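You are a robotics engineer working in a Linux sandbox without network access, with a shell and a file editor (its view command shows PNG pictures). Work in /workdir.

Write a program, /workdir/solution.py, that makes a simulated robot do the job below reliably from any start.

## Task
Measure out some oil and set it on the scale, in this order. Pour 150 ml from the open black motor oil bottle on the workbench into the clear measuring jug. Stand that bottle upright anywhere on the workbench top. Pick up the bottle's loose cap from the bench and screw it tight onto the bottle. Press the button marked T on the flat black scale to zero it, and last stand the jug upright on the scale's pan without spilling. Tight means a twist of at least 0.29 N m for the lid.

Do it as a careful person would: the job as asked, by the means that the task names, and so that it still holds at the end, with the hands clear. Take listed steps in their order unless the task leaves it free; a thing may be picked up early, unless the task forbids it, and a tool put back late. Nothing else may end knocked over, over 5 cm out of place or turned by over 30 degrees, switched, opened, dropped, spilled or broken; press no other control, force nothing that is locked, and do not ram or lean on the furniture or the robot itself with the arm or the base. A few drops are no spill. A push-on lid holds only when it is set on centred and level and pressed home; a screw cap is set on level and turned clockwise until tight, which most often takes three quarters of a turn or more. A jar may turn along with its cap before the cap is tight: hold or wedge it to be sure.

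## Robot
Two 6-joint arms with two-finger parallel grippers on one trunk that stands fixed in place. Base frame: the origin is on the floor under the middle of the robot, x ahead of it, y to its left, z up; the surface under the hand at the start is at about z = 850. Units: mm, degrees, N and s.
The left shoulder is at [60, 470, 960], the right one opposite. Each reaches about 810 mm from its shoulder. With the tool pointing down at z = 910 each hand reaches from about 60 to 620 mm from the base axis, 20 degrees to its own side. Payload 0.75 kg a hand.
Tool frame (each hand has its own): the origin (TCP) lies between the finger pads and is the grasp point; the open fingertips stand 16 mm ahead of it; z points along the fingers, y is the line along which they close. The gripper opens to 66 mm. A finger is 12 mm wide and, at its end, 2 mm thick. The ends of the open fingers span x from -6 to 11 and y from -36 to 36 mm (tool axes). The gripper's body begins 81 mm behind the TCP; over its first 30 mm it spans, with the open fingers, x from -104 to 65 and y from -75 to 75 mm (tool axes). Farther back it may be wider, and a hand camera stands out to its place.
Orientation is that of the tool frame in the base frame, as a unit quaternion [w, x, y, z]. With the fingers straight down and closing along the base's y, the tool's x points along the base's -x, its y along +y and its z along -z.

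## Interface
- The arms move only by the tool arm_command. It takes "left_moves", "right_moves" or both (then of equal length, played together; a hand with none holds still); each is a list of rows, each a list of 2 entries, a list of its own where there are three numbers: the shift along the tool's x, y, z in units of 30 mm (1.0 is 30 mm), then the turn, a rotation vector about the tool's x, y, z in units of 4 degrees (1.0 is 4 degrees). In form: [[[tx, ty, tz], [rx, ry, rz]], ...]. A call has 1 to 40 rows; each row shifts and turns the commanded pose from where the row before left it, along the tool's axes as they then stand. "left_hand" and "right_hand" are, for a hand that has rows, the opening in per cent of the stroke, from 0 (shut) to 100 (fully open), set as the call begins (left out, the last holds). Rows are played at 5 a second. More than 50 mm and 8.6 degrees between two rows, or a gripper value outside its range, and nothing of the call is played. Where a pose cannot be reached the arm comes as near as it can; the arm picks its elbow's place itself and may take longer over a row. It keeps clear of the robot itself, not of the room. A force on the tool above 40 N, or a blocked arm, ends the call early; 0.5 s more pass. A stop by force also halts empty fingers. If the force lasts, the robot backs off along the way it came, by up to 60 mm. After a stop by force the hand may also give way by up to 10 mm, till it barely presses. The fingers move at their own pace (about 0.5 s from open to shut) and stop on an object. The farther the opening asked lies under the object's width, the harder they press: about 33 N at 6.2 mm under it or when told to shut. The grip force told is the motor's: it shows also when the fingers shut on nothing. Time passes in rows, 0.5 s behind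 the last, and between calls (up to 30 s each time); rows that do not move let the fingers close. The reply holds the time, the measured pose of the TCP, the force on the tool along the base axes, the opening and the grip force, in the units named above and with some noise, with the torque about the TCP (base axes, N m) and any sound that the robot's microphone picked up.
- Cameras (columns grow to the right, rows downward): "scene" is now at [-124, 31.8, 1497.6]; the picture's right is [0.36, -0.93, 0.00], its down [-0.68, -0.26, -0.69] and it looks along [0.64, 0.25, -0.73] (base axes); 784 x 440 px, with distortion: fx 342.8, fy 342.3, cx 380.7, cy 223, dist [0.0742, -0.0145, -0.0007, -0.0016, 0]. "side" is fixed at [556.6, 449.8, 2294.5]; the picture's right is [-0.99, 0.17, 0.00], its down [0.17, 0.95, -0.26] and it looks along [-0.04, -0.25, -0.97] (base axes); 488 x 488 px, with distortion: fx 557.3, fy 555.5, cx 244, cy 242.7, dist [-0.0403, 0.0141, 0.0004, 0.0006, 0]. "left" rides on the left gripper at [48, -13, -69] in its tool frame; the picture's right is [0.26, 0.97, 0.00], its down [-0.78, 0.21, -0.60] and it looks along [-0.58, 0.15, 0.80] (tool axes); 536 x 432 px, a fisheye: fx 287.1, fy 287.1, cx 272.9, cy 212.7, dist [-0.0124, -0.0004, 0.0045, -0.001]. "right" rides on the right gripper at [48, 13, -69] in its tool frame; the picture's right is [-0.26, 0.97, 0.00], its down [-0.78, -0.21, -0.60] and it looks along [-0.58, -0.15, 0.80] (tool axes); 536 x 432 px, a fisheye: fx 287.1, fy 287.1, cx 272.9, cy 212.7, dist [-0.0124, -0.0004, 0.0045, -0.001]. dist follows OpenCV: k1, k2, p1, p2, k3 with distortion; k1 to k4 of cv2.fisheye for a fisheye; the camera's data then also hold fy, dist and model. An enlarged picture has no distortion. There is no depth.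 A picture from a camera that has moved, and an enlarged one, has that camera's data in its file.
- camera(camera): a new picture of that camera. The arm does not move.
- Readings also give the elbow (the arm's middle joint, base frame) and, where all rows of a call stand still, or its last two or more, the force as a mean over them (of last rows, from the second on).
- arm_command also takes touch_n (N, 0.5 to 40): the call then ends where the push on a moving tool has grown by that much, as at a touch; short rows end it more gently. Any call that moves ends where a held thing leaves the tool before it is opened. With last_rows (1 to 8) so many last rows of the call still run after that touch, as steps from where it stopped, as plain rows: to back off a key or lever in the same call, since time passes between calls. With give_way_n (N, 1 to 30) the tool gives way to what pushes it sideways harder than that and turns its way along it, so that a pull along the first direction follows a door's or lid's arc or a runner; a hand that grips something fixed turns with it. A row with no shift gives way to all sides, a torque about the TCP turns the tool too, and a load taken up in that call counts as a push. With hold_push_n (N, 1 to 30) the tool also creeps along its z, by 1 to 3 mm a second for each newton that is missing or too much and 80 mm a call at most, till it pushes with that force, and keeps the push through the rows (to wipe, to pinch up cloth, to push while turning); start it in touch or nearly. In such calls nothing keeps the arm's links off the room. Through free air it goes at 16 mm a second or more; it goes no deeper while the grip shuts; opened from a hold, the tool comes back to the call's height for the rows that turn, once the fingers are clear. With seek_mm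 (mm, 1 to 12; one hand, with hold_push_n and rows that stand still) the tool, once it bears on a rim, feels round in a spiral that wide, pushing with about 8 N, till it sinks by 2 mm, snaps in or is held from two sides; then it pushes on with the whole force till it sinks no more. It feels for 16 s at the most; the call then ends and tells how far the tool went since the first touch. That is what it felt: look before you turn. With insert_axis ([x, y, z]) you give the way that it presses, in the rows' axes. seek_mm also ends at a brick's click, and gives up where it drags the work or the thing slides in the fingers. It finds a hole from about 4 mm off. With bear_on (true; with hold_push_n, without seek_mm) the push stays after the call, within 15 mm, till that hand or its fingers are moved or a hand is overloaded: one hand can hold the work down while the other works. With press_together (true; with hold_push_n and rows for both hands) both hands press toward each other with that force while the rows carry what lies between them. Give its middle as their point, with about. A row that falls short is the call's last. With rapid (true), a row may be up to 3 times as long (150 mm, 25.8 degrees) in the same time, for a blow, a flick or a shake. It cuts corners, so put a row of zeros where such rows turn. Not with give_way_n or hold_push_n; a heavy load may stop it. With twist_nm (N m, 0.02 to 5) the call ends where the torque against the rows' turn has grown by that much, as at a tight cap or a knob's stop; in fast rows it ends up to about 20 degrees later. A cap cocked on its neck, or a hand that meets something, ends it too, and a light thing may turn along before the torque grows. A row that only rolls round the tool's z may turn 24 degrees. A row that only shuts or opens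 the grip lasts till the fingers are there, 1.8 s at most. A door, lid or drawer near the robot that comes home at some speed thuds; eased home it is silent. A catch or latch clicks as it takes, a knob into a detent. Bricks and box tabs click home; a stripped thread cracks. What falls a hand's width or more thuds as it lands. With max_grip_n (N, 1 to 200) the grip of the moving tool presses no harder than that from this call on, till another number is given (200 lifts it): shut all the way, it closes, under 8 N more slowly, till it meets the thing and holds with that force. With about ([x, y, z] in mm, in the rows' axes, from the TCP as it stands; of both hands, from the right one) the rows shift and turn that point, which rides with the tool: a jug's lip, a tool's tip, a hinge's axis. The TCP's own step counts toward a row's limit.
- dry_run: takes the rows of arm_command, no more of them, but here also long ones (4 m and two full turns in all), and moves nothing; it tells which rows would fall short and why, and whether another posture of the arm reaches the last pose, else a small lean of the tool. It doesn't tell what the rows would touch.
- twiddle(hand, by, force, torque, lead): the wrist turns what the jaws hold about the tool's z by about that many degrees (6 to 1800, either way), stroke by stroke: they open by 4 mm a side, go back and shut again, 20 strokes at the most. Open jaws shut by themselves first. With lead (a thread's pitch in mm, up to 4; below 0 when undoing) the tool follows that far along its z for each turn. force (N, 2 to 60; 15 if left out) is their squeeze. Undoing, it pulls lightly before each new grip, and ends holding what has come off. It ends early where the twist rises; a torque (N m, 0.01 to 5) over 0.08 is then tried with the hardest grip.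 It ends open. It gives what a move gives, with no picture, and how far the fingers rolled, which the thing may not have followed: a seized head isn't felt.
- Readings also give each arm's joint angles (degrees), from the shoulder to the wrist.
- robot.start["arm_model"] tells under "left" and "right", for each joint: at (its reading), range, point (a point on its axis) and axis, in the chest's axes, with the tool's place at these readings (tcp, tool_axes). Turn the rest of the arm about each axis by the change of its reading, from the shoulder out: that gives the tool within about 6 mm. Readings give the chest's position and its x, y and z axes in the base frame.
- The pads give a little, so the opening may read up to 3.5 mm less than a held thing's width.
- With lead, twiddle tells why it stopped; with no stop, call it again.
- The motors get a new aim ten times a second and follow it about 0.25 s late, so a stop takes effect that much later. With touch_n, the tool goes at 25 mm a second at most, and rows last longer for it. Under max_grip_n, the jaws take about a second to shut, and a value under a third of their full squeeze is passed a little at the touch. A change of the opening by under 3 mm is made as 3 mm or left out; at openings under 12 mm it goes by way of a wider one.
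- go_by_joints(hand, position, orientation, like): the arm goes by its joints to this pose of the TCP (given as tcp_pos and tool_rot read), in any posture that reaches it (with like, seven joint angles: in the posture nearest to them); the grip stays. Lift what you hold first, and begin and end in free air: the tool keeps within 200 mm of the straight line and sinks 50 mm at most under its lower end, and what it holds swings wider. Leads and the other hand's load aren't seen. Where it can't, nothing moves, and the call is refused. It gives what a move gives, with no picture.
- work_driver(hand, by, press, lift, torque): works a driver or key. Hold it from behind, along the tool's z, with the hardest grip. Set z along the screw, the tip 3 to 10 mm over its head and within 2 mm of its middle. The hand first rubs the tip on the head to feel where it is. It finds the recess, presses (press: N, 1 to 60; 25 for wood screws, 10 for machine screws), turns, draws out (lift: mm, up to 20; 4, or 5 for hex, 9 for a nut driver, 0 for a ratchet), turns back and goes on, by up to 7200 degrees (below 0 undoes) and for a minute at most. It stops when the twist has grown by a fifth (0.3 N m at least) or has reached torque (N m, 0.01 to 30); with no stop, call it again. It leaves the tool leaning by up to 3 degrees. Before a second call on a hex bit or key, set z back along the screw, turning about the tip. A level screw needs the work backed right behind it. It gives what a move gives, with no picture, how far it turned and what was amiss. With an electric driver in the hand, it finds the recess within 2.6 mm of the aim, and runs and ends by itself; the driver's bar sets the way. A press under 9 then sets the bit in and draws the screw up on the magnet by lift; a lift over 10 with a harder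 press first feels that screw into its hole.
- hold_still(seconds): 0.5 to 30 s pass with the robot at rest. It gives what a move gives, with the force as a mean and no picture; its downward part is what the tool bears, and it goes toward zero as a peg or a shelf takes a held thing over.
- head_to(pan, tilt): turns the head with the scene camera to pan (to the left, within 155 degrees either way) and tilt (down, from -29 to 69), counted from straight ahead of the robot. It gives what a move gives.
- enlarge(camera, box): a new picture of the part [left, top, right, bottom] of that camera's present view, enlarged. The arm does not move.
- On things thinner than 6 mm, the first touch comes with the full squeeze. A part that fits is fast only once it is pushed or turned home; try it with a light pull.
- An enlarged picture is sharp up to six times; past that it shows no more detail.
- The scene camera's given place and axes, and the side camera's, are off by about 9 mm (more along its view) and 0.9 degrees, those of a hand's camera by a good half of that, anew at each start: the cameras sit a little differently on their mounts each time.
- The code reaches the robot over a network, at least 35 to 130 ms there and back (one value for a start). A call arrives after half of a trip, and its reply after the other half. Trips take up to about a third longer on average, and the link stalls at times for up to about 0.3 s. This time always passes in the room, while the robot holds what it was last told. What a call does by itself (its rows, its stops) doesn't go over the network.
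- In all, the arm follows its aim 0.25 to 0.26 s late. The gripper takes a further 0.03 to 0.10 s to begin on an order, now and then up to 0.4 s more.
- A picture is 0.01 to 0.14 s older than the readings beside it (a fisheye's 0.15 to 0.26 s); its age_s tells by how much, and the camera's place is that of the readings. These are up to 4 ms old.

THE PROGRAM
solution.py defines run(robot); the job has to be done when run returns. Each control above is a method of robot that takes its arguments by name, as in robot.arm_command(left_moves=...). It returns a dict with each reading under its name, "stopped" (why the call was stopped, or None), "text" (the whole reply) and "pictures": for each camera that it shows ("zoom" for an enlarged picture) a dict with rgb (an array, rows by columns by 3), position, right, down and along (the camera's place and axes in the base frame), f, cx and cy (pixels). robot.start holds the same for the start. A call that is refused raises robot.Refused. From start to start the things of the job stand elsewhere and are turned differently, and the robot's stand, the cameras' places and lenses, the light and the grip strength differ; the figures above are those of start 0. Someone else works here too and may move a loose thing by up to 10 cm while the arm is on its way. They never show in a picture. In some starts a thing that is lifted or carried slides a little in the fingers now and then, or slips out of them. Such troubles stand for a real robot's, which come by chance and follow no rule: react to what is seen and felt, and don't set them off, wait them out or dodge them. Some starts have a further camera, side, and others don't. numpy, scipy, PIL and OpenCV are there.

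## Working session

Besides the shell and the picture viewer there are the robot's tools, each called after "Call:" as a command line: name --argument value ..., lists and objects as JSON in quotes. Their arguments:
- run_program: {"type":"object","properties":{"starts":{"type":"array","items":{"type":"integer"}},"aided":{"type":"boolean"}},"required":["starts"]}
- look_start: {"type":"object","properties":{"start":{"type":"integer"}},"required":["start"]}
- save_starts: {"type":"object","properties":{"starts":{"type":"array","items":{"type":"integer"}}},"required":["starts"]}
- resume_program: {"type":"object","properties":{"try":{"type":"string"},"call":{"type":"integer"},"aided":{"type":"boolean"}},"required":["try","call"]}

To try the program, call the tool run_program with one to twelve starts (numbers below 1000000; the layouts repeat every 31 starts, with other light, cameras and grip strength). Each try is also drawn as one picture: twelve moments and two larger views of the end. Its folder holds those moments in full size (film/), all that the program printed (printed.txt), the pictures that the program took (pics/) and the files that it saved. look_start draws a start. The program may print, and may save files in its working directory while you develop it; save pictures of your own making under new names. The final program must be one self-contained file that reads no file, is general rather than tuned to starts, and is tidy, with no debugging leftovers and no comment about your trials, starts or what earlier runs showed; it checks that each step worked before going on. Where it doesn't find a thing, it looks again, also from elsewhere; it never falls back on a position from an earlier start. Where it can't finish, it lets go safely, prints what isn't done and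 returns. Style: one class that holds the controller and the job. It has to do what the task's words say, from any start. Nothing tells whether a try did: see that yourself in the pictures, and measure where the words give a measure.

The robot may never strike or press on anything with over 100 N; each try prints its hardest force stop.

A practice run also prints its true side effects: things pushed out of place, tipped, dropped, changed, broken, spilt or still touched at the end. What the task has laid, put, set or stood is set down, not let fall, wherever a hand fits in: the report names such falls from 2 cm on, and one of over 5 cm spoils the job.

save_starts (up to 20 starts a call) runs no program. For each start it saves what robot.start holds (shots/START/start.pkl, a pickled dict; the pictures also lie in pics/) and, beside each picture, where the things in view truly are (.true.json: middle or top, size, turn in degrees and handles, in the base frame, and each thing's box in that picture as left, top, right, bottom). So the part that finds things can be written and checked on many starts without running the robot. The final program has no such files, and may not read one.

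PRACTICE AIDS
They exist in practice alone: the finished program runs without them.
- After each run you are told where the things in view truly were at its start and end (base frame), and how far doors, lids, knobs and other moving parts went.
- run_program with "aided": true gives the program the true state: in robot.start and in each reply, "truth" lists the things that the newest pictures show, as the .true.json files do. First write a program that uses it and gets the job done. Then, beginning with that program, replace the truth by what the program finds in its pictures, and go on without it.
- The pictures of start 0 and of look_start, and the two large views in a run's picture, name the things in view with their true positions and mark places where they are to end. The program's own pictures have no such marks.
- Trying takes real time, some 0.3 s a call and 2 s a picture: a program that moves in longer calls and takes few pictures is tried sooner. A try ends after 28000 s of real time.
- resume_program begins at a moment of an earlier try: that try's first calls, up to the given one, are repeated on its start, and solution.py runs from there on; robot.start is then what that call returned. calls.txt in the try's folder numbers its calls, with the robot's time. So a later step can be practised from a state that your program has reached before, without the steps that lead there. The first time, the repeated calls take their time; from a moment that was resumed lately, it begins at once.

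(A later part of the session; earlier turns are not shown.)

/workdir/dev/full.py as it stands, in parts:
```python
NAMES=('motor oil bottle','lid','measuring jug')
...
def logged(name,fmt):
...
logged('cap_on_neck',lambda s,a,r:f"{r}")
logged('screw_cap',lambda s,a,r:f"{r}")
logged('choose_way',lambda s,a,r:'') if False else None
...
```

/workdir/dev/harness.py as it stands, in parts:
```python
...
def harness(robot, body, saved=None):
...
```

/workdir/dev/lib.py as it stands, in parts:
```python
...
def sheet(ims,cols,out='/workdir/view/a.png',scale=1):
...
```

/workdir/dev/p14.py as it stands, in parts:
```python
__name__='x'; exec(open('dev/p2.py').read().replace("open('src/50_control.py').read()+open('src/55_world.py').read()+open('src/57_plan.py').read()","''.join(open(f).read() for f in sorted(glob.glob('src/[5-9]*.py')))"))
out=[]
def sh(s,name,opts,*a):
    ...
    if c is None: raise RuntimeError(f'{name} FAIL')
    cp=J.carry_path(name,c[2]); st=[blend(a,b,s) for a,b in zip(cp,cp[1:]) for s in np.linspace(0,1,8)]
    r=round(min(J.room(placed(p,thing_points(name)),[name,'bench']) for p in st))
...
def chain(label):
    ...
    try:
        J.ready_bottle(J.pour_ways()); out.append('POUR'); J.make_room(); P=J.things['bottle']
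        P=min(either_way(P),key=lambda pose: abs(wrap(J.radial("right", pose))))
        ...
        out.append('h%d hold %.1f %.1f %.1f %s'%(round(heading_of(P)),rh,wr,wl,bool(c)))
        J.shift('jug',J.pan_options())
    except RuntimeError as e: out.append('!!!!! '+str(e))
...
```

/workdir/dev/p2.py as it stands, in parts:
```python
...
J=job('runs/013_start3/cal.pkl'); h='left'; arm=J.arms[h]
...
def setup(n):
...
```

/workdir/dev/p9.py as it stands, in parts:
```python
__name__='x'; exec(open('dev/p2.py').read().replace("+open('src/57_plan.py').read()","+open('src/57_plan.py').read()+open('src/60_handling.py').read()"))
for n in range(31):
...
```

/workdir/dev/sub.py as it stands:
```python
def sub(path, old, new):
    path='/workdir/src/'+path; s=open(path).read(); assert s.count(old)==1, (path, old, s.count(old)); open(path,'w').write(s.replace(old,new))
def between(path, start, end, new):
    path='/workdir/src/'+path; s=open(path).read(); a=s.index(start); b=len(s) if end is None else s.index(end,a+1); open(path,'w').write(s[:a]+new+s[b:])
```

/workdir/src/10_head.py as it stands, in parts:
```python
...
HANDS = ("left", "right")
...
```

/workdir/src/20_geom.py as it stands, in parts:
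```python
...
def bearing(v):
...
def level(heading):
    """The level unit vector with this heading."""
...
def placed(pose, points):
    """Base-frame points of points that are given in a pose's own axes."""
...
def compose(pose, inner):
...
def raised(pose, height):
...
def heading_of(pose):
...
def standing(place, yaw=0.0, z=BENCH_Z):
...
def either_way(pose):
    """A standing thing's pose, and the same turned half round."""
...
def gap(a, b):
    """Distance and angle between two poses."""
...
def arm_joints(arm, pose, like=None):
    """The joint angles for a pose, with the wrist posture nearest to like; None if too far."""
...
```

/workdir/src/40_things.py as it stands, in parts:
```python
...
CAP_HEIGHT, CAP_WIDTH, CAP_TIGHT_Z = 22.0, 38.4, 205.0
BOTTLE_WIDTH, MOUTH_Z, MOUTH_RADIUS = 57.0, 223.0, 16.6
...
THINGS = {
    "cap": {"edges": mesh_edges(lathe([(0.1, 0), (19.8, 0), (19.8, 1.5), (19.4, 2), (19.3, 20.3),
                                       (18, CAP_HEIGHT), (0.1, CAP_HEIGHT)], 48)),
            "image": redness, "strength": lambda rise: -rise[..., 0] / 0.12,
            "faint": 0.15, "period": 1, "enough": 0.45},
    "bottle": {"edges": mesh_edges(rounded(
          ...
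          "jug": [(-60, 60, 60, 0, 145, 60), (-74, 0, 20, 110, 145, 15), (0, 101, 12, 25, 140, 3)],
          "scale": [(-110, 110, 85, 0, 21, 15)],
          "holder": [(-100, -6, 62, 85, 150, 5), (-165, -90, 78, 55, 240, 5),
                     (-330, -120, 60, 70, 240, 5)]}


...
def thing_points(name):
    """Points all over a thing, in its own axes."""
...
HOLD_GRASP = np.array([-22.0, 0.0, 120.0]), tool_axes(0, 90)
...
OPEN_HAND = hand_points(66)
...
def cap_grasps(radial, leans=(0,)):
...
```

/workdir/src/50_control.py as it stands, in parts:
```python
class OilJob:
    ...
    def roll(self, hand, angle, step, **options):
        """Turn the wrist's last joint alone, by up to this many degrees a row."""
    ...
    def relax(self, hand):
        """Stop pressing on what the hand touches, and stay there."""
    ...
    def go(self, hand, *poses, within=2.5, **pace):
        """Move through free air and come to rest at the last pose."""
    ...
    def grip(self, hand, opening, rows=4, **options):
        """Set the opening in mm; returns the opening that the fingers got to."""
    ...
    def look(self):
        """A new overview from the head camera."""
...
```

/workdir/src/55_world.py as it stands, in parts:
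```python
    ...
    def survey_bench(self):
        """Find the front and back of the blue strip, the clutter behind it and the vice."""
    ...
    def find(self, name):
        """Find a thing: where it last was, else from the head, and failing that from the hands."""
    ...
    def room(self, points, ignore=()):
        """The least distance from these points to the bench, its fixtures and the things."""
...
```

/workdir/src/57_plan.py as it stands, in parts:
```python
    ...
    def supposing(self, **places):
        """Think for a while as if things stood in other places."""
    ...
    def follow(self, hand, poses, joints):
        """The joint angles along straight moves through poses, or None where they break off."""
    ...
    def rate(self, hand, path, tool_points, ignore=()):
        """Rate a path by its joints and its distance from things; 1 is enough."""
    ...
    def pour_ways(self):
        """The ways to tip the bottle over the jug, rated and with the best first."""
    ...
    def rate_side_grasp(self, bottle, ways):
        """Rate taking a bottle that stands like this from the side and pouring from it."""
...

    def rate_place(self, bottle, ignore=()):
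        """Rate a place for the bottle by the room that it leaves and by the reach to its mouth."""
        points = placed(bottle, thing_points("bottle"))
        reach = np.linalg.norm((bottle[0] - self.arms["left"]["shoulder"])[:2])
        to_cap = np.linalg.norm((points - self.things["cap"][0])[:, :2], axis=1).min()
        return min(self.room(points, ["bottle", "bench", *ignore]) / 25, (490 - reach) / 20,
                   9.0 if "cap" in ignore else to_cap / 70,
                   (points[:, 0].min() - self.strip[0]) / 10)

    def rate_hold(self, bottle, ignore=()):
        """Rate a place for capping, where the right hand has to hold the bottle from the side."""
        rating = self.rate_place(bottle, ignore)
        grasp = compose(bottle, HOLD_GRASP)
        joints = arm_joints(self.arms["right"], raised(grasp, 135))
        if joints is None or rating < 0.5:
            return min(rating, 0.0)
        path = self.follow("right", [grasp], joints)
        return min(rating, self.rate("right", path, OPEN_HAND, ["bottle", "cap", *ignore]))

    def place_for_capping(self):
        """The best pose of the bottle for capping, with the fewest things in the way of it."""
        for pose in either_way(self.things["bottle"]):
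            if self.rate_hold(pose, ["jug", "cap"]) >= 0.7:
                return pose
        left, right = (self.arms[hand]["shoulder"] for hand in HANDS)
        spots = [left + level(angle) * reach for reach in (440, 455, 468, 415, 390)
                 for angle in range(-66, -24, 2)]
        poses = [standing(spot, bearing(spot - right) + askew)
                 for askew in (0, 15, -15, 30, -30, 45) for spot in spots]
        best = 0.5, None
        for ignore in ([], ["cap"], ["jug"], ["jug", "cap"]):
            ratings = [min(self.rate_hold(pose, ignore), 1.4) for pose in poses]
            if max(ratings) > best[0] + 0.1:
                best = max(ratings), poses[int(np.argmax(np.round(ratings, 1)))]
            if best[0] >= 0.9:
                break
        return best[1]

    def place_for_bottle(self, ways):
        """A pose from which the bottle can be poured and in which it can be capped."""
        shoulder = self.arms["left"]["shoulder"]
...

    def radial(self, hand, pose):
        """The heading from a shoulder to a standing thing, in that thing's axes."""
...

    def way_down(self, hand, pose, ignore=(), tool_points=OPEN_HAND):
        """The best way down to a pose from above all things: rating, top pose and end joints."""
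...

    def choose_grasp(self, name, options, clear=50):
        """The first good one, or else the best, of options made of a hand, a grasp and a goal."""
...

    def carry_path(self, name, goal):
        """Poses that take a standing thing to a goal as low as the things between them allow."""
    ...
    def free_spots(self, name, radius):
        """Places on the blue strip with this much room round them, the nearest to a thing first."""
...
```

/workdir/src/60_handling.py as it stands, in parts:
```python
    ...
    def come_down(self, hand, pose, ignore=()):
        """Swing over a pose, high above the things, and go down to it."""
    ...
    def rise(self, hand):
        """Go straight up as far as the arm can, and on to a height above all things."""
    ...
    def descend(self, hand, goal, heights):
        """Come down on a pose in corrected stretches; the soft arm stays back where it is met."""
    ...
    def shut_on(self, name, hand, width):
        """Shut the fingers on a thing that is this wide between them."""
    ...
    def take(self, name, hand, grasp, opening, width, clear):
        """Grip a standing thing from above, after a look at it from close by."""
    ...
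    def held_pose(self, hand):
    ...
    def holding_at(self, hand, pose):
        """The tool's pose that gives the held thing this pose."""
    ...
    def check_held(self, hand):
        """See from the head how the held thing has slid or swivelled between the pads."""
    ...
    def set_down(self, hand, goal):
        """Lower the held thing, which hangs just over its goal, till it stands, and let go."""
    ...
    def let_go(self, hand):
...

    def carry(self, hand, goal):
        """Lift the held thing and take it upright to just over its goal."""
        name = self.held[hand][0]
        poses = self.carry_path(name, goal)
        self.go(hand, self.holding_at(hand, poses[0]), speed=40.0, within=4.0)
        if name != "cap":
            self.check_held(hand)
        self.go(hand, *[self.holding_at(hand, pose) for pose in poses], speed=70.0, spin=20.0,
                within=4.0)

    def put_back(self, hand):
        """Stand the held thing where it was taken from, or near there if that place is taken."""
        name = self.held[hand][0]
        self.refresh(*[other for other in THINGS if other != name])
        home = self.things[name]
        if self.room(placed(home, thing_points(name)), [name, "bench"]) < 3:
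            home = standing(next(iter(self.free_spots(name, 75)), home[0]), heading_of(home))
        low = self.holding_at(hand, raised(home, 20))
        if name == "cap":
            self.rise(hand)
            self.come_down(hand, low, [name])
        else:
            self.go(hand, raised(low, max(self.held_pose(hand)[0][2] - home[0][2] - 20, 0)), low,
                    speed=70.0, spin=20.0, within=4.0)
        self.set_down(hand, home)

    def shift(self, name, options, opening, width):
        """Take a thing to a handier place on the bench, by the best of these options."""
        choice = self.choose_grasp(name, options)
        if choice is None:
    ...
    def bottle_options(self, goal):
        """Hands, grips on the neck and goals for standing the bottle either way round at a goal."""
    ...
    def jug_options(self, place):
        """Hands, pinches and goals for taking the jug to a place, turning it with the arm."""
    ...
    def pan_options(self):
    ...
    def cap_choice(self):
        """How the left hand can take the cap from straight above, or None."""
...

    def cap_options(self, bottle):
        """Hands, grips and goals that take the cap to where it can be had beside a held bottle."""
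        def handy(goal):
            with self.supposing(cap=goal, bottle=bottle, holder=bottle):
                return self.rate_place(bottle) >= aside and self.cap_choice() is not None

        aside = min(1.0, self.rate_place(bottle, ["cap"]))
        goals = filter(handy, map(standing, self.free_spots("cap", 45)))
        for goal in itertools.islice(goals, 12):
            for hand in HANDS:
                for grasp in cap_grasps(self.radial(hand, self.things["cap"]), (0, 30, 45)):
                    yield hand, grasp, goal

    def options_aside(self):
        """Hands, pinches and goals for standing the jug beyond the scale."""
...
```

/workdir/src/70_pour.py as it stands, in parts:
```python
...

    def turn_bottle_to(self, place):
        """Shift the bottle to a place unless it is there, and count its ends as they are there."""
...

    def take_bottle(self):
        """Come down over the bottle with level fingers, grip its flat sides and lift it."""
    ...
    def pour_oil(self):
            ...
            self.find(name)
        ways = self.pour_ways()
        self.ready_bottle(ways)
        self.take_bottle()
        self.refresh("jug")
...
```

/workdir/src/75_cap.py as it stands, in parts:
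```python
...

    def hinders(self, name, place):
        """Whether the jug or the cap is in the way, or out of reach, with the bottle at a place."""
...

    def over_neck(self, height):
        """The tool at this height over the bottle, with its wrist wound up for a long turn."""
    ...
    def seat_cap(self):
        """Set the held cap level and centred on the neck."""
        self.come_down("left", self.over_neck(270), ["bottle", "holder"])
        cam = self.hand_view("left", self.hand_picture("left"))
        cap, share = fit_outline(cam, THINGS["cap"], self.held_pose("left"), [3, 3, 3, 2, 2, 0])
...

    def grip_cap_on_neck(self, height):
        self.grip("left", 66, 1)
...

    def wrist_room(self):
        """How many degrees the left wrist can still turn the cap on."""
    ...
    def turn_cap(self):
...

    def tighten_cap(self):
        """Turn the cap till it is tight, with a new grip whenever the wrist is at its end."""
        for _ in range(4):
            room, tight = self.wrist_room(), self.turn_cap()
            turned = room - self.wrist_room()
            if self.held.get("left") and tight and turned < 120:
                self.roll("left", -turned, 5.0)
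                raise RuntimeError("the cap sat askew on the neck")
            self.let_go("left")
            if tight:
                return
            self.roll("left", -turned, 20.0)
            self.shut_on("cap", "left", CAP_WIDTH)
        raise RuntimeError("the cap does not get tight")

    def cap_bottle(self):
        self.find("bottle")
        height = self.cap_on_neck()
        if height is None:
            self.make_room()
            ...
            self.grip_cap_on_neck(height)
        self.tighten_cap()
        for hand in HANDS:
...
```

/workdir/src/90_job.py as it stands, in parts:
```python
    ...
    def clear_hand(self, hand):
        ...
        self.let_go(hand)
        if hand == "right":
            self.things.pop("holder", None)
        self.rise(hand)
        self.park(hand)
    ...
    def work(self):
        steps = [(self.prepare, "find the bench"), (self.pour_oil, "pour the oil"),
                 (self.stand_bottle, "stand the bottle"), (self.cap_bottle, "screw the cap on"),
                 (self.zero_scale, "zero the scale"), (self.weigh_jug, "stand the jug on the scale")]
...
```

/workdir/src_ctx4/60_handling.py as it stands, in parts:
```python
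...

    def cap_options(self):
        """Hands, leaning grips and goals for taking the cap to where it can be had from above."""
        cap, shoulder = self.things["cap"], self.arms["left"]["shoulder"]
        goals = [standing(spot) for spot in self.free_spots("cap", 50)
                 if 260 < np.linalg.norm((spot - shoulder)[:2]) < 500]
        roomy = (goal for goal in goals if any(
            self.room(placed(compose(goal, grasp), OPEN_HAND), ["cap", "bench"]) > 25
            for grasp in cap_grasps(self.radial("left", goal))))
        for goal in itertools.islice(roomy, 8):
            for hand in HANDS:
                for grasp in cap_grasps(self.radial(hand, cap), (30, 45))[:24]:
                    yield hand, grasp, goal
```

View /workdir/view/a.png

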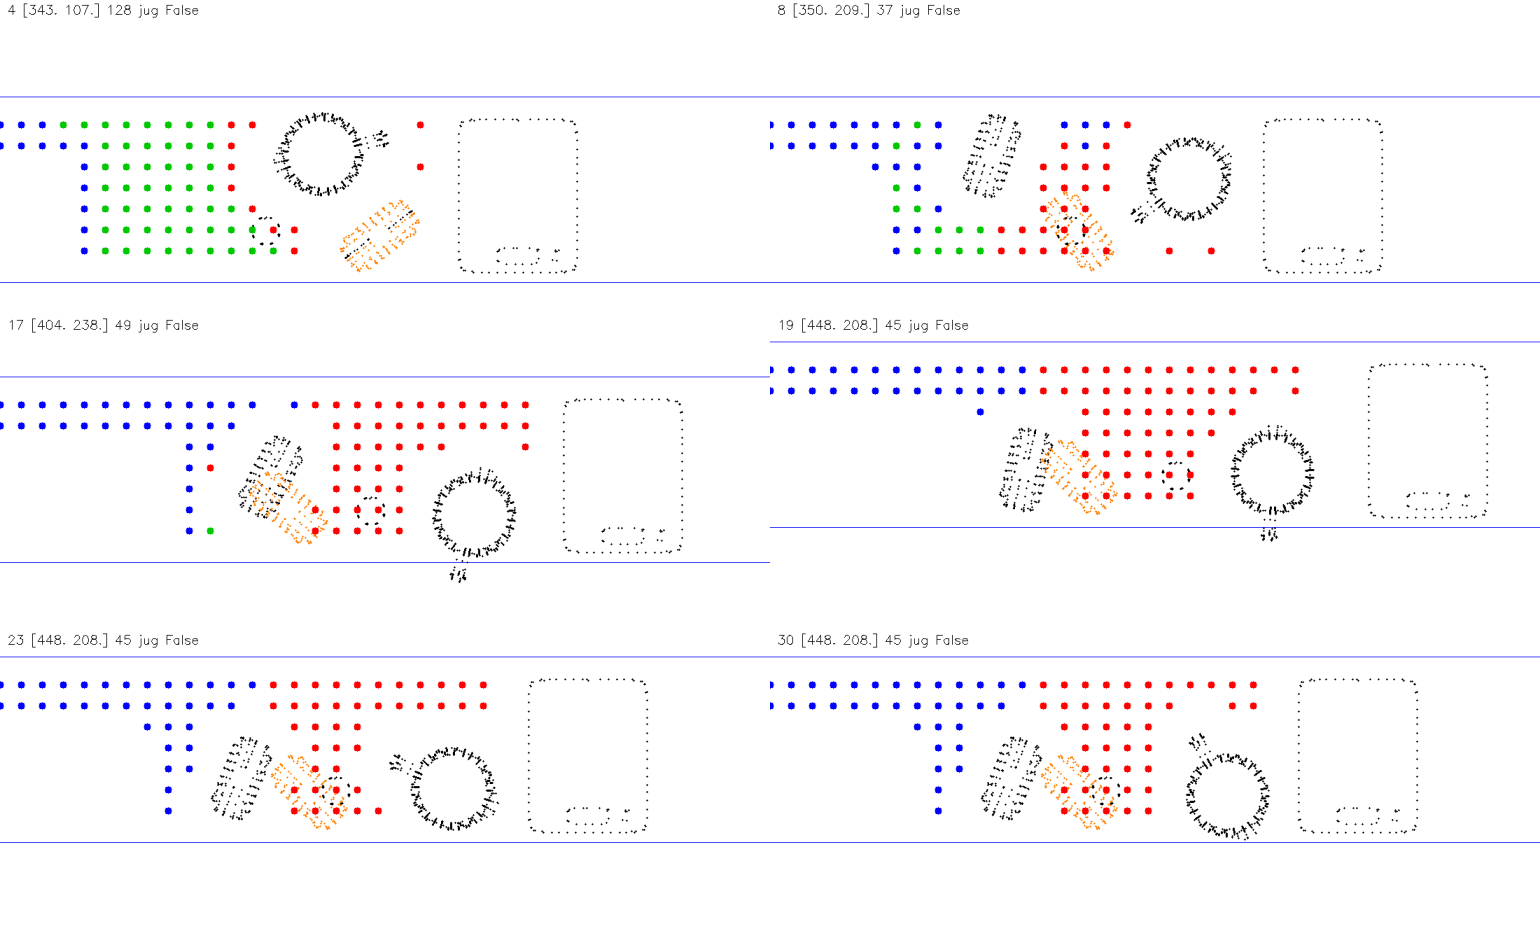

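```bash
cd /workdir && cat > /tmp/ed3.py <<'EOF'
exec(open('/workdir/dev/sub.py').read())
between('60_handling.py','    def cap_options','    def options_aside','''    def cap_options(self, bottle):
        """Hands, grips and goals that take the cap to where it can be had beside a held bottle."""
        def handy(goal):
            with self.supposing(cap=goal, bottle=bottle, holder=bottle):
                return np.linalg.norm(goal[0] - bottle[0]) > 115 and self.cap_choice() is not None

        for goal in filter(handy, map(standing, self.free_spots("cap", 45))):
            for hand in HANDS:
                for grasp in cap_grasps(self.radial(hand, self.things["cap"]), (0, 30, 45)):
                    yield hand, grasp, goal

''')
between('57_plan.py','    def choose_grasp','    def carry_path','''    def rate_grasp(self, name, hand, grasp, stops, clear):
        """Rate coming down on a thing, taking it through these poses and leaving it at the last."""
        poses = [compose(pose, grasp) for pose in
                 (raised(stops[0], clear), *stops, raised(stops[-1], clear))]
        joints = arm_joints(self.arms[hand], poses[0])
        path = None if joints is None else self.follow(hand, poses[1:], joints)
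        rating = self.rate(hand, path, OPEN_HAND, [name, "bench", "scale"])
        return rating if rating < 0.6 else min(rating, self.way_down(hand, poses[0], [name])[0])

    def choose_grasp(self, name, options, clear=50):
        """The first good one, or else the best, of options made of a hand, a grasp and a goal."""
        @functools.cache
        def route(x, y, z, heading):
            goal = standing([x, y], heading, z)
            return [goal] if name == "cap" else [start, *self.carry_path(name, goal), goal]

        start, best = self.things[name], (0.6, None)
        for hand, grasp, goal in options:
            rating = self.rate_grasp(name, hand, grasp, [start], clear)
            if goal is not None and rating > best[0]:
                stops = route(*goal[0], heading_of(goal))
                rating = min(rating, self.rate_grasp(name, hand, grasp, stops, clear))
            best = max(best, (rating, (hand, grasp, goal)), key=lambda entry: entry[0])
            if best[0] >= 1.2:
                break
        return best[1]

''')
between('60_handling.py','    def carry(','    def shift(','''    def carry(self, hand, goal):
        """Take the held thing upright to just over its goal: the cap over the top, others low."""
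        name = self.held[hand][0]
        if name == "cap":
            self.rise(hand)
            self.come_down(hand, self.holding_at(hand, raised(goal, 20)), [name])
            return
        poses = self.carry_path(name, goal)
        self.go(hand, self.holding_at(hand, poses[0]), speed=40.0, within=4.0)
        self.check_held(hand)
        self.go(hand, *[self.holding_at(hand, pose) for pose in poses], speed=70.0, spin=20.0,
                within=4.0)

    def put_back(self, hand):
        """Stand the held thing where it was taken from, or near there if that place is taken."""
        name = self.held[hand][0]
        self.refresh(*[other for other in THINGS if other != name])
        home = self.things[name]
        if self.room(placed(home, thing_points(name)), [name, "bench"]) < 3:
            home = standing(next(iter(self.free_spots(name, 75)), home[0]), heading_of(home))
        if name == "cap":
            self.carry(hand, home)
        else:
            low = self.holding_at(hand, raised(home, 20))
            self.go(hand, raised(low, max(self.held_pose(hand)[0][2] - home[0][2] - 20, 0)), low,
                    speed=70.0, spin=20.0, within=4.0)
        self.set_down(hand, home)

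''')
EOF
python3 /tmp/ed3.py
python3 - <<'EOF'
s=open('/workdir/dev/p14.py').read()
s=s.replace("    cp=J.carry_path(name,c[2]); st=","    cp=[raised(c[2],200)]*2 if name=='cap' else J.carry_path(name,c[2]); st=")
open('/workdir/dev/p14.py','w').write(s)
EOF
export OMP_NUM_THREADS=1; (timeout 550 python3 dev/p14.py 4 8 17 19 0 > /tmp/a.txt 2>&1 &  timeout 550 python3 dev/p14.py 20 23 28 30 1 > /tmp/b.txt 2>&1; wait); cat /tmp/a.txt /tmp/b.txt
```

```text
4 bottle:l0 [343 107] up42 r20 | POUR | cap:l30 [352 290] up200 r85 | h128 hold 0.8 0.9 1.4 True | jug:l62 [418 -90] up36 r16 9
8 bottle:l0 [457 333] up18 r41 | POUR | cap:l45 [352 350] up200 r45 | bottle:l0 [350 209] up18 r28 | h37 hold 0.9 1.6 1.5 True | jug:r35 [ 418 -140] up36 r16 16
17 bottle:l0 [448 263] up18 r46 | POUR | cap:l0 [522 380] up200 r95 | bottle:l0 [404 238] up18 r89 | h49 hold 1.0 1.3 1.4 True | jug:r4 [ 468 -240] up36 r16 51
19 bottle:l0 [459 284] up18 r46 | POUR | cap:l0 [572 350] up200 r68 | bottle:l0 [448 208] up18 r56 | h45 hold 1.1 1.3 1.2 True | jug:r4 [ 518 -290] up36 r16 61
0 bottle:l0 [464 354] up18 r25 | POUR | jug:r35 [ 382 -310] up42 r22 | bottle:l0 [340 111] up18 r25 | h64 hold 1.4 1.2 1.4 True | jug:r4 [418 -90] up36 r16 16
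20 bottle:l0 [459 284] up18 r56 | POUR | cap:l0 [572 380] up200 r88 | bottle:l0 [448 208] up18 r56 | h45 hold 1.1 1.3 1.2 True | jug:r4 [ 518 -290] up36 r16 76
23 bottle:l0 [468 305] up18 r76 | POUR | cap:l0 [572 410] up200 r95 | bottle:l0 [448 208] up18 r76 | h45 hold 1.0 1.3 1.2 True | jug:r20 [ 518 -190] up36 r16 35
28 bottle:l0 [459 284] up18 r50 | POUR | !!!!! cap FAIL 36
30 bottle:l0 [468 305] up18 r65 | POUR | cap:l0 [542 410] up200 r82 | bottle:l0 [448 208] up18 r77 | h45 hold 1.1 1.3 1.2 True | jug:r20 [ 518 -190] up36 r16 36
1 bottle:l0 [420 254] up18 r12 | POUR | jug:r35 [ 332 -250] up42 r22 | bottle:l0 [315 143] up18 r29 | h67 hold 1.4 1.3 1.4 True | jug:r4 [368 -40] up36 r16 8
```

```bash
cd /workdir && cat > dev/p16.py <<'EOF'
exec(open('dev/p14.py').read())
ims=[]
for n in map(int,sys.argv[1:]):
    setup(n); P=J.place_for_capping()
    im=np.full((420,1000,3),255,np.uint8); px=lambda p:(int(650-p[1]),int(700-p[0]))
    for x in J.strip: cv2.line(im,px([x,700]),px([x,-500]),(0,0,255))
    for nm,pose in list(J.things.items())+[('bottle',P)]:
        for p in placed(pose,thing_points(nm)): cv2.circle(im,px(p),1,(0,0,0) if pose is not P else (255,128,0),-1)
    for pose,s in J.fixtures[2:]:
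        cv2.rectangle(im,px(pose[0]+[s[0],s[2],0]),px(pose[0]+[s[1],-s[2],0]),(255,0,0))
    r=max(J.rate_grasp('cap','left',g,[J.things['cap']],50) for g in cap_grasps(J.radial('left',J.things['cap']),(0,30,45)))
    cv2.putText(im,f'{n} {P[0][:2].round()} {heading_of(P):.0f} cap {r:.1f}',(10,20),0,0.8,(0,0,0)); ims.append(im)
sheet(ims,3,scale=0.52)
EOF
OMP_NUM_THREADS=1 python3 dev/p16.py 4 8 17 19 20 28 23 30 18 0 1 26
```

```text
(no output)
```

View /workdir/view/a.png

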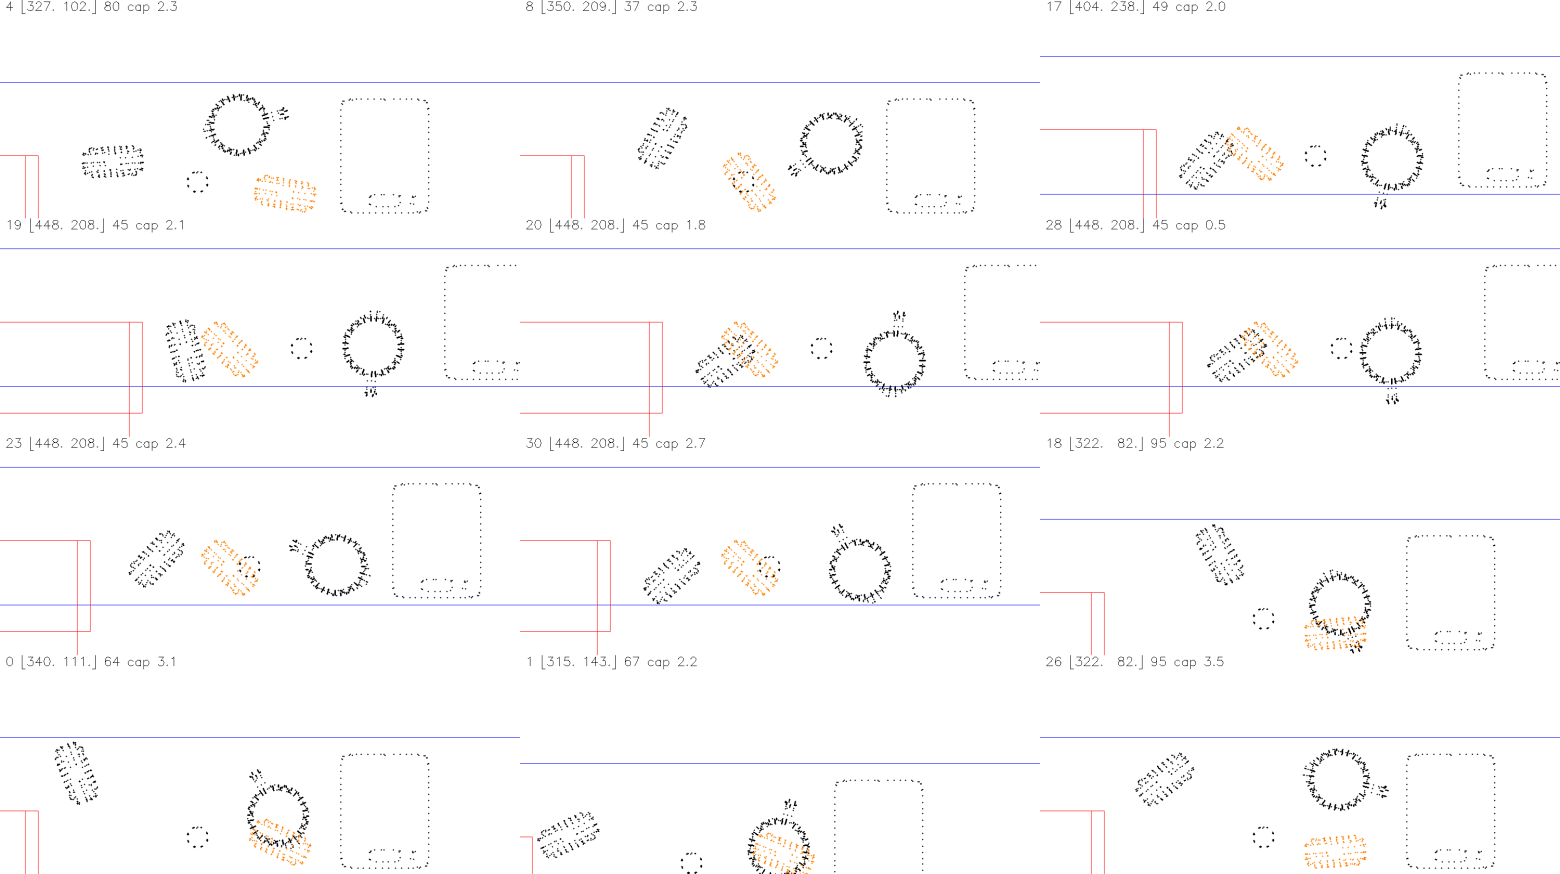

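```bash
cd /workdir && cp -r src src_holder && cat > /tmp/ed4.py <<'EOF'
exec(open('/workdir/dev/sub.py').read())
sub('40_things.py','''          "scale": [(-110, 110, 85, 0, 21, 15)],
          "holder": [(-100, -6, 62, 85, 150, 5), (-165, -90, 78, 55, 240, 5),
                     (-330, -120, 60, 70, 240, 5)]}
''','''          "scale": [(-110, 110, 85, 0, 21, 15)]}
''')
sub('90_job.py','''        if hand == "right":
            self.things.pop("holder", None)
''','')
between('57_plan.py','    def rate_place','    def radial','''    def rate_place(self, bottle, ignore=()):
        """Rate a place for the bottle by the room that it leaves and by the reach to its mouth."""
        points = placed(bottle, thing_points("bottle"))
        reach = np.linalg.norm((bottle[0] - self.arms["left"]["shoulder"])[:2])
        rating = min(self.room(points, ["bottle", "bench", *ignore]) / 25, (490 - reach) / 20,
                     (points[:, 0].min() - self.strip[0]) / 10)
        if "cap" not in self.things:
            return rating
        return min(rating, np.linalg.norm((points - self.things["cap"][0])[:, :2], axis=1).min() / 70)

    def rate_hold(self, bottle, ignore=()):
        """Rate a place for capping, where the right hand has to hold the bottle from the side."""
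        rating = self.rate_place(bottle, ignore)
        grasp = compose(bottle, HOLD_GRASP)
        joints = arm_joints(self.arms["right"], raised(grasp, 135))
        if joints is None or rating < 0.5:
            return min(rating, 0.0)
        path = self.follow("right", [grasp], joints)
        return min(rating, self.rate("right", path, OPEN_HAND, ["bottle", *ignore]))

    def bottle_places(self):
        """Poses of the bottle that point at the left shoulder, rated and with the best first."""
        shoulder = self.arms["left"]["shoulder"]
        poses = [standing(shoulder + level(angle) * reach, angle + askew)
                 for askew in (0, -12, 12) for reach in (440, 420, 460, 400)
                 for angle in range(-70, 25, 3)]
        return sorted([(min(self.rate_place(pose), 1.5), pose) for pose in poses],
                      key=lambda entry: -round(entry[0], 1))

    def place_for_pouring(self, ways):
        """A pose from which the bottle can be poured and in which its cap can be set on."""
        for pose in either_way(self.things["bottle"]):
            if min(self.rate_place(pose), self.rate_side_grasp(pose, ways)) >= 0.8:
                return pose
        best = 0.4, None
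        for rating, pose in self.bottle_places():
            if min(rating, 0.95) > best[0]:
                best = max(best, (min(rating, self.rate_side_grasp(pose, ways)), pose),
                           key=lambda entry: entry[0])
        return best[1]

    def place_clear_of_cap(self):
        """A pose of the bottle in which its cap can be set on, well away from that cap."""
        poses = [pose for pose in [self.things["bottle"]] if self.rate_place(pose) >= 0.4]
        poses += [pose for rating, pose in self.bottle_places() if rating >= 0.7]
        return max(poses, key=lambda pose: min(gap(pose, self.things["cap"])[0], 200), default=None)

    def place_for_tightening(self):
        """A pose of the bottle that both hands reach, with the jug not in the way if that can be."""
        for pose in either_way(self.things["bottle"]):
            if self.rate_hold(pose, ["jug"]) >= 0.7:
                return pose
        left, right = (self.arms[hand]["shoulder"] for hand in HANDS)
        spots = [left + level(angle) * reach for reach in (440, 455, 468, 415, 390)
                 for angle in range(-66, -24, 2)]
        poses = [standing(spot, bearing(spot - right) + askew)
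                 for askew in (0, 15, -15, 30, -30, 45) for spot in spots]
        for ignore, least in (([], 0.9), (["jug"], 0.5)):
            ratings = [min(self.rate_hold(pose, ignore), 1.4) for pose in poses]
            if max(ratings) >= least:
                return poses[int(np.argmax(np.round(ratings, 1)))]
        return None

''')
sub('60_handling.py','self.refresh(*[other for other in THINGS if other != name])','self.refresh(*[other for other in self.things if other != name])')
between('60_handling.py','    def cap_options','    def options_aside','''    def cap_options(self):
        """Hands, grips and goals that take the cap to where it can be had from straight above."""
        def handy(goal):
            with self.supposing(cap=goal):
                return self.cap_choice() is not None

        goals = filter(handy, map(standing, self.free_spots("cap", 60)))
        for goal in itertools.islice(goals, 12):
            for hand in HANDS:
                for grasp in cap_grasps(self.radial(hand, self.things["cap"]), (30, 45, 0)):
                    yield hand, grasp, goal

''')
between('60_handling.py','    def options_aside',None,'''    def put_jug_aside(self):
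        """Stand the jug beyond the scale, unless it is there."""
        beyond = self.things["scale"][0][1] - 195
        spots = [spot for spot in self.free_spots("jug", 105)
                 if spot[1] < beyond and spot[0] > self.strip[0] + 75]
        if self.things["jug"][0][1] > beyond + 100:
            options = [option for spot in spots[:3] for option in self.jug_options(spot)]
            self.shift("jug", options, 38, 1.5)

    def put_bottle_at(self, place):
        """Shift the bottle to a place unless it is there, and count its ends as they are there."""
        if place is None:
            raise RuntimeError("there is no free place to work with the bottle")
        if gap(self.things["bottle"], place)[0] > 0:
            self.shift("bottle", self.bottle_options(place), 66, MOUTH_RADIUS + CAP_WIDTH / 2)
        self.things["bottle"] = min(either_way(self.things["bottle"]),
                                    key=lambda pose: gap(pose, place)[1])
''')
between('70_pour.py','    def turn_bottle_to','    def take_bottle','')
sub('70_pour.py','''        ways = self.pour_ways()
        self.ready_bottle(ways)
''','''        self.put_bottle_at(self.place_for_pouring(self.pour_ways()))
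''')
between('75_cap.py','    def hinders','    def over_neck','''    def ready_cap(self):
        """Move the jug, the bottle or the cap till the cap can be gripped from straight above."""
        for name in THINGS:
            self.find(name)
        if self.cap_choice() is None and gap(self.things["jug"], self.things["cap"])[0] < 200:
            self.put_jug_aside()
        if self.cap_choice() is None or self.rate_place(self.things["bottle"]) < 0.4:
            self.put_bottle_at(self.place_clear_of_cap())
        if self.cap_choice() is None:
            self.shift("cap", self.cap_options(), 62, CAP_WIDTH)
        choice = self.cap_choice()
        if choice is None:
            raise RuntimeError("the cap cannot be gripped from above")
        return choice[1]

''')
sub('75_cap.py','''        """Set the held cap level and centred on the neck."""
        self.come_down("left", self.over_neck(270), ["bottle", "holder"])''','''        """Set the held cap level and centred on the neck."""
        self.rise("left")
        self.come_down("left", self.over_neck(270), ["bottle"])''')
between('75_cap.py','    def grip_cap_on_neck','    def wrist_room','''    def start_cap(self):
        """Pick up the cap and turn it half a turn onto the neck, so that its thread bears."""
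        self.find("bottle")
        if self.cap_on_neck() is None:
            self.take("cap", "left", self.ready_cap(), 62, CAP_WIDTH, 55)
            self.seat_cap()
            room = self.wrist_room()
            if self.roll("left", 190, 5.0, twist_nm=0.12):
                self.roll("left", self.wrist_room() - room, 5.0)
                raise RuntimeError("the cap sat askew on the neck")
            self.let_go("left")
            self.clear_hand("left")
            self.find("bottle")
            if self.cap_on_neck() is None:
                raise RuntimeError("the cap is not seen on the neck")
        self.things.pop("cap", None)

    def ready_bottle(self):
        """Stand the bottle where both hands get at it, with the jug out of the way."""
        for name in list(self.things):
            self.find(name)
        place = self.place_for_tightening()
        if place is not None:
            with self.supposing(bottle=place):
                hemmed_in = self.choose_grasp("jug", self.pan_options()) is None
            if hemmed_in or self.rate_hold(place) < min(0.8, self.rate_hold(place, ["jug"])):
                self.put_jug_aside()
        self.put_bottle_at(place)

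    def hold_bottle(self):
        """Hold the standing bottle by its flat sides, so that it cannot turn with the cap."""
        self.grip("right", 66, 1)
        self.come_down("right", raised(compose(self.things["bottle"], HOLD_GRASP), 135), ["bottle"])
        grasp = compose(self.look_down_at("bottle", "right"), HOLD_GRASP)
        self.go("right", raised(grasp, 115), speed=40.0, within=1.5)
        self.descend("right", grasp, (90, 68, 45, 22, 0))
        self.shut_on("bottle", "right", BOTTLE_WIDTH)
        self.relax("right")

    def grip_cap_on_neck(self):
        self.grip("left", 66, 1)
        self.come_down("left", self.over_neck(270), ["bottle"])
        self.look_down_at("bottle", "left")
        self.descend("left", self.over_neck(CAP_TIGHT_Z + 16), (30, 15, 0))
        self.shut_on("cap", "left", CAP_WIDTH)
        self.relax("left")

''')
between('75_cap.py','    def tighten_cap',None,'''    def tighten_cap(self):
        """Hold the bottle and turn its cap tight, with a new grip if the wrist is at its end."""
        self.start_cap()
        self.ready_bottle()
        self.hold_bottle()
        self.grip_cap_on_neck()
        room = self.wrist_room()
        tight = self.turn_cap()
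        if not tight:
            self.let_go("left")
            self.roll("left", self.wrist_room() - room, 20.0)
            self.shut_on("cap", "left", CAP_WIDTH)
            tight = self.turn_cap()
        for hand in HANDS:
            self.clear_hand(hand)
        self.find("bottle")
        if not tight or (self.cap_on_neck() or np.inf) > CAP_TIGHT_Z + 3.5:
            raise RuntimeError("the cap is not tight on the neck")
''')
sub('90_job.py','self.cap_bottle','self.tighten_cap')
EOF
python3 /tmp/ed4.py
python3 - <<'EOF'
s=open('/workdir/dev/full.py').read()
s=s.replace("logged('screw_cap',lambda s,a,r:f\"{r}\")","logged('turn_cap',lambda s,a,r:f\"{r}\")\nfor nm in ('start_cap','ready_bottle','hold_bottle','put_jug_aside','put_bottle_at'): logged(nm,lambda s,a,r:(s.look(),'DONE',{n[:3]:(t.get('centre'),t.get('yaw'),t.get('tilt')) for n,t in s.truth.items() if n in NAMES})[1:])")
open('/workdir/dev/full.py','w').write(s)
s=open('/workdir/dev/p14.py').read()
a=s.index("        J.ready_bottle(J.pour_ways())"); b=s.index("        J.shift('jug',J.pan_options())")
s=s[:a]+'''        J.put_bottle_at(J.place_for_pouring(J.pour_ways())); out.append('POUR'); J.ready_cap(); out.append('CAP %.1f'%J.way_down('left',J.over_neck(270),['bottle'])[0]); del J.things['cap']
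        J.ready_bottle(); P=J.things['bottle']
        wr=J.way_down('right',raised(compose(P,HOLD_GRASP),135),['bottle'])[0]; rh=J.rate_hold(P)
        wl=J.way_down('left',J.over_neck(270),['bottle'])[0]
        out.append('h%d hold %.1f %.1f %.1f'%(round(heading_of(P)),rh,wr,wl))
'''+s[b:]
open('/workdir/dev/p14.py','w').write(s)
EOF
cat > dev/e18.py <<'EOF'
def body(d):
    d.survey_bench(); d.attempt(d.tighten_cap,1)
def run(robot): harness(robot, body, '/workdir/runs/020_start106/stand_bottle.pkl')
EOF
dev/b.sh dev/e18.py; export OMP_NUM_THREADS=1; (timeout 550 python3 dev/p14.py $(seq 0 15) > /tmp/a.txt 2>&1 &  timeout 550 python3 dev/p14.py $(seq 16 30) > /tmp/b.txt 2>&1; wait); cat /tmp/a.txt /tmp/b.txt | sed 's/bottle/b/g'
```

```text
built
0 b:l0 [464 354] up18 r25 | POUR | CAP 1.4 | jug:r35 [ 382 -310] up42 r22 | b:l0 [343 133] up18 r34 | h65 hold 1.4 1.3 1.5 | jug:r4 [418 -90] up36 r16 19
1 b:l0 [420 254] up18 r12 | POUR | CAP 1.4 | jug:r35 [ 332 -250] up42 r22 | b:l0 [315 143] up18 r29 | h67 hold 1.4 1.3 1.4 | jug:r4 [368 -40] up36 r16 10
2 b:l0 [464 354] up18 r34 | POUR | CAP 1.4 | jug:r35 [ 382 -310] up42 r22 | b:l0 [343 133] up18 r34 | h65 hold 1.4 1.3 1.5 | jug:r4 [418 -90] up36 r16 15
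3 b:l0 [431 320] up18 r1 | POUR | CAP 1.5 | jug:r62 [ 392 -250] up42 r22 | b:l0 [315 143] up18 r19 | h67 hold 1.4 1.3 1.4 | jug:r4 [368 -40] up36 r16 12
4 b:l0 [343 107] up42 r20 | POUR | !!!!! jug FAIL 6
5 b:l0 [464 354] up18 r1 | POUR | CAP 1.4 | jug:r62 [ 442 -310] up42 r14 | b:l0 [327 102] up18 r34 | h95 hold 1.7 3.8 1.4 | jug:r4 [418 -90] up36 r16 13
6 b:l0 [464 354] up18 r34 | POUR | jug:r50 [ 382 -310] up42 r22 | CAP 1.4 | b:l0 [343 133] up18 r34 | h65 hold 1.4 1.3 1.5 | jug:r4 [418 -90] up36 r16 18
7 b:l0 [464 354] up18 r21 | POUR | CAP 1.4 | jug:r50 [ 412 -310] up42 r22 | b:l0 [343 133] up18 r34 | h65 hold 1.4 1.3 1.5 | jug:r4 [418 -90] up36 r16 19
8 b:l0 [457 333] up18 r41 | POUR | CAP 1.4 | b:l0 [350 209] up18 r41 | h37 hold 0.9 1.6 1.5 | jug:r35 [ 418 -140] up36 r16 6
9 b:l0 [464 354] up18 r34 | POUR | CAP 1.4 | jug:r35 [ 382 -310] up42 r22 | b:l0 [343 133] up18 r34 | h65 hold 1.4 1.3 1.5 | jug:r4 [418 -90] up36 r16 19
10 b:l0 [464 354] up18 r27 | POUR | CAP 1.4 | jug:r35 [ 412 -310] up42 r22 | b:l0 [343 133] up18 r34 | h65 hold 1.4 1.3 1.5 | jug:r4 [418 -90] up36 r16 19
11 b:l0 [464 354] up18 r34 | POUR | CAP 1.4 | jug:r35 [ 382 -310] up42 r22 | b:l0 [343 133] up18 r34 | h65 hold 1.4 1.3 1.5 | jug:r4 [418 -90] up36 r16 18
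12 b:l0 [464 354] up18 r34 | POUR | CAP 1.4 | jug:r50 [ 382 -310] up42 r22 | b:l0 [343 133] up18 r34 | h65 hold 1.4 1.3 1.5 | jug:r4 [418 -90] up36 r16 19
13 b:l0 [423 301] up18 r26 | POUR | jug:r50 [ 362 -250] up42 r22 | b:l0 [362 123] up18 r28 | CAP 1.4 | b:l0 [315 143] up18 r26 | h67 hold 1.4 1.3 1.4 | jug:r4 [368 -40] up36 r16 9
14 b:l0 [464 354] up18 r34 | POUR | CAP 1.4 | jug:r50 [ 412 -310] up42 r22 | b:l0 [343 133] up18 r34 | h65 hold 1.4 1.3 1.5 | jug:r4 [418 -90] up36 r16 21
15 b:l0 [464 354] up18 r34 | POUR | jug:r50 [ 382 -310] up42 r22 | CAP 1.4 | b:l0 [343 133] up18 r34 | h65 hold 1.4 1.3 1.5 | jug:r4 [418 -90] up36 r16 17
16 b:l0 [420 254] up18 r29 | POUR | CAP 1.4 | jug:r50 [ 332 -250] up42 r22 | b:l0 [315 143] up18 r29 | h67 hold 1.4 1.3 1.4 | jug:r4 [368 -40] up36 r16 11
17 b:l0 [448 263] up18 r46 | POUR | CAP 1.5 | b:l0 [398 165] up18 r89 | h32 hold 1.4 2.4 1.4 | jug:r4 [ 468 -240] up36 r16 5
18 b:l0 [457 333] up18 r26 | POUR | CAP 1.4 | jug:r20 [ 382 -340] up42 r22 | b:l0 [343 133] up18 r41 | h65 hold 1.4 1.3 1.5 | jug:r4 [ 418 -140] up36 r16 13
19 b:l0 [459 284] up18 r46 | POUR | CAP 1.5 | b:l0 [448 208] up18 r56 | h45 hold 1.1 1.3 1.2 | jug:r4 [ 518 -290] up36 r16 5
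20 b:l0 [459 284] up18 r56 | POUR | CAP 1.5 | b:l0 [448 208] up18 r56 | h45 hold 1.1 1.3 1.2 | jug:r4 [ 518 -290] up36 r16 4
21 b:l0 [420 254] up18 r33 | POUR | CAP 1.4 | jug:r50 [ 332 -250] up42 r22 | b:l0 [315 143] up18 r33 | h67 hold 1.4 1.3 1.4 | jug:r4 [368 -40] up36 r16 11
22 b:l0 [464 354] up18 r18 | POUR | CAP 1.4 | jug:r20 [ 382 -310] up42 r22 | b:l0 [343 133] up18 r34 | h65 hold 1.4 1.3 1.5 | jug:r4 [418 -90] up36 r16 19
23 b:l0 [468 305] up18 r76 | POUR | CAP 1.5 | b:l0 [448 208] up18 r76 | h45 hold 1.0 1.3 1.2 | jug:r20 [ 518 -190] up36 r16 4
24 b:l0 [457 333] up18 r34 | POUR | CAP 1.4 | jug:r20 [ 382 -340] up42 r22 | b:l0 [343 133] up18 r41 | h65 hold 1.4 1.3 1.5 | jug:r4 [ 418 -140] up36 r16 9
25 b:l0 [423 301] up18 r9 | POUR | jug:r62 [ 332 -250] up42 r22 | b:l0 [362 123] up18 r28 | CAP 1.4 | b:l0 [315 143] up18 r26 | h67 hold 1.4 1.3 1.4 | jug:r4 [368 -40] up36 r16 9
26 b:l0 [457 333] up18 r41 | POUR | CAP 1.4 | b:l0 [343 133] up18 r41 | h65 hold 1.4 1.3 1.5 | jug:r35 [ 418 -140] up36 r16 6
27 b:l0 [464 354] up18 r32 | POUR | jug:r35 [ 382 -310] up42 r22 | CAP 1.4 | b:l0 [343 133] up18 r34 | h65 hold 1.4 1.3 1.5 | jug:r4 [418 -90] up36 r16 16
28 b:l0 [459 284] up18 r50 | POUR | jug:r4 [ 482 -490] up42 r22 | CAP 1.5 | b:l0 [428 202] up18 r56 | h76 hold 1.3 1.3 1.4 | jug:r4 [ 518 -290] up36 r16 4
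29 b:l0 [464 354] up18 r34 | POUR | jug:r50 [ 382 -310] up42 r22 | CAP 1.4 | b:l0 [343 133] up18 r34 | h65 hold 1.4 1.3 1.5 | jug:r4 [418 -90] up36 r16 18
30 b:l0 [468 305] up18 r65 | POUR | CAP 1.5 | b:l0 [448 208] up18 r99 | h45 hold 1.1 1.3 1.2 | jug:r20 [ 518 -190] up36 r16 4
```

Call:
resume_program --try "020_start106" --call 169 --aided true

```text
start 106: the program ran to its end; ended at 272 s after 34 calls; force stops 0; side effects: none; picture: runs/026_start106/film.png
truly, at the start (base frame, mm): motor oil bottle middle [437.0, 499.0, 961.0], turned 116.0 degrees; measuring jug middle [366.0, 196.0, 922.0], turned 5.0 degrees; parts scale tare button middle [264.0, -95.0, 869.0], slid to -0.0 (shut 0.0, open 2.0); parts scale pan top [368.0, -40.0, 868.0], turned -90.0 degrees; lid middle [300.0, 320.0, 861.0], turned -90.0 degrees; spare purple pack release button middle [553.0, -652.0, 892.0], slid to -0.0 (shut 0.0, open 3.0); battery terminal clamp middle [582.0, -408.0, 859.0], turned -98.0 degrees; terminal clamp bolt middle [581.0, -388.0, 861.0], turned to -0.0 degrees (shut 0.0, open 720.0); red box flap middle [577.0, -390.0, 851.0], turned -90.0 degrees; round cream release button middle [624.0, -386.0, 900.0], slid to -0.0 (shut 0.0, open 4.0); plastic tag middle [531.0, -269.0, 851.0], turned -90.0 degrees; spare purple pack middle [600.0, -645.0, 875.0], turned -82.0 degrees
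truly, at the end (base frame, mm): motor oil bottle middle [419.0, 304.0, 961.0], turned 143.0 degrees; measuring jug middle [366.0, 200.0, 922.0], turned 3.0 degrees; workbench top top [730.0, -170.0, 850.0], turned -90.0 degrees; parts scale tare button middle [264.0, -95.0, 869.0], slid to -0.0 (shut 0.0, open 2.0); parts scale pan top [368.0, -40.0, 868.0], turned -90.0 degrees; vice jaw middle [220.0, 710.0, 920.0], slid to 0.0 (shut 0.0, open 80.0); vice screw bar middle [145.0, 710.0, 896.0], turned to 0.0 degrees (shut 0.0, open 200.0); spare purple pack release button middle [553.0, -652.0, 892.0], slid to -0.0 (shut 0.0, open 3.0); spare cover bolt middle [530.0, 590.0, 863.0], turned -90.0 degrees
truly, parts that move: parts scale tare button slides from 0 (shut) to 2 (open) mm: -0 at the start, -0 to -0 on the way, -0 at the end; spare purple pack release button slides from 0 (shut) to 3 (open) mm: -0 at the start, -0 to -0 on the way, -0 at the end; terminal clamp bolt turns from 0 (shut) to 720 (open) degrees: -0 at the start, -0 to -0 on the way, -0 at the end; round cream release button slides from 0 (shut) to 4 (open) mm: -0 at the start, -0 to -0 on the way, -0 at the end; vice jaw slides from 0 (shut) to 80 (open) mm: 0 at the start, 0 to 0 on the way, 0 at the end; vice screw bar turns from 0 (shut) to 200 (open) degrees: 0 at the start, 0 to 0 on the way, 0 at the end; black card end turns from 0 (shut) to 150 (open) degrees: 0 at the start, 0 to 0 on the way, 0 at the end; purple battery pack release button slides from 0 (shut) to 3 (open) mm: -0 at the start, -0 to -0 on the way, -0 at the end
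```

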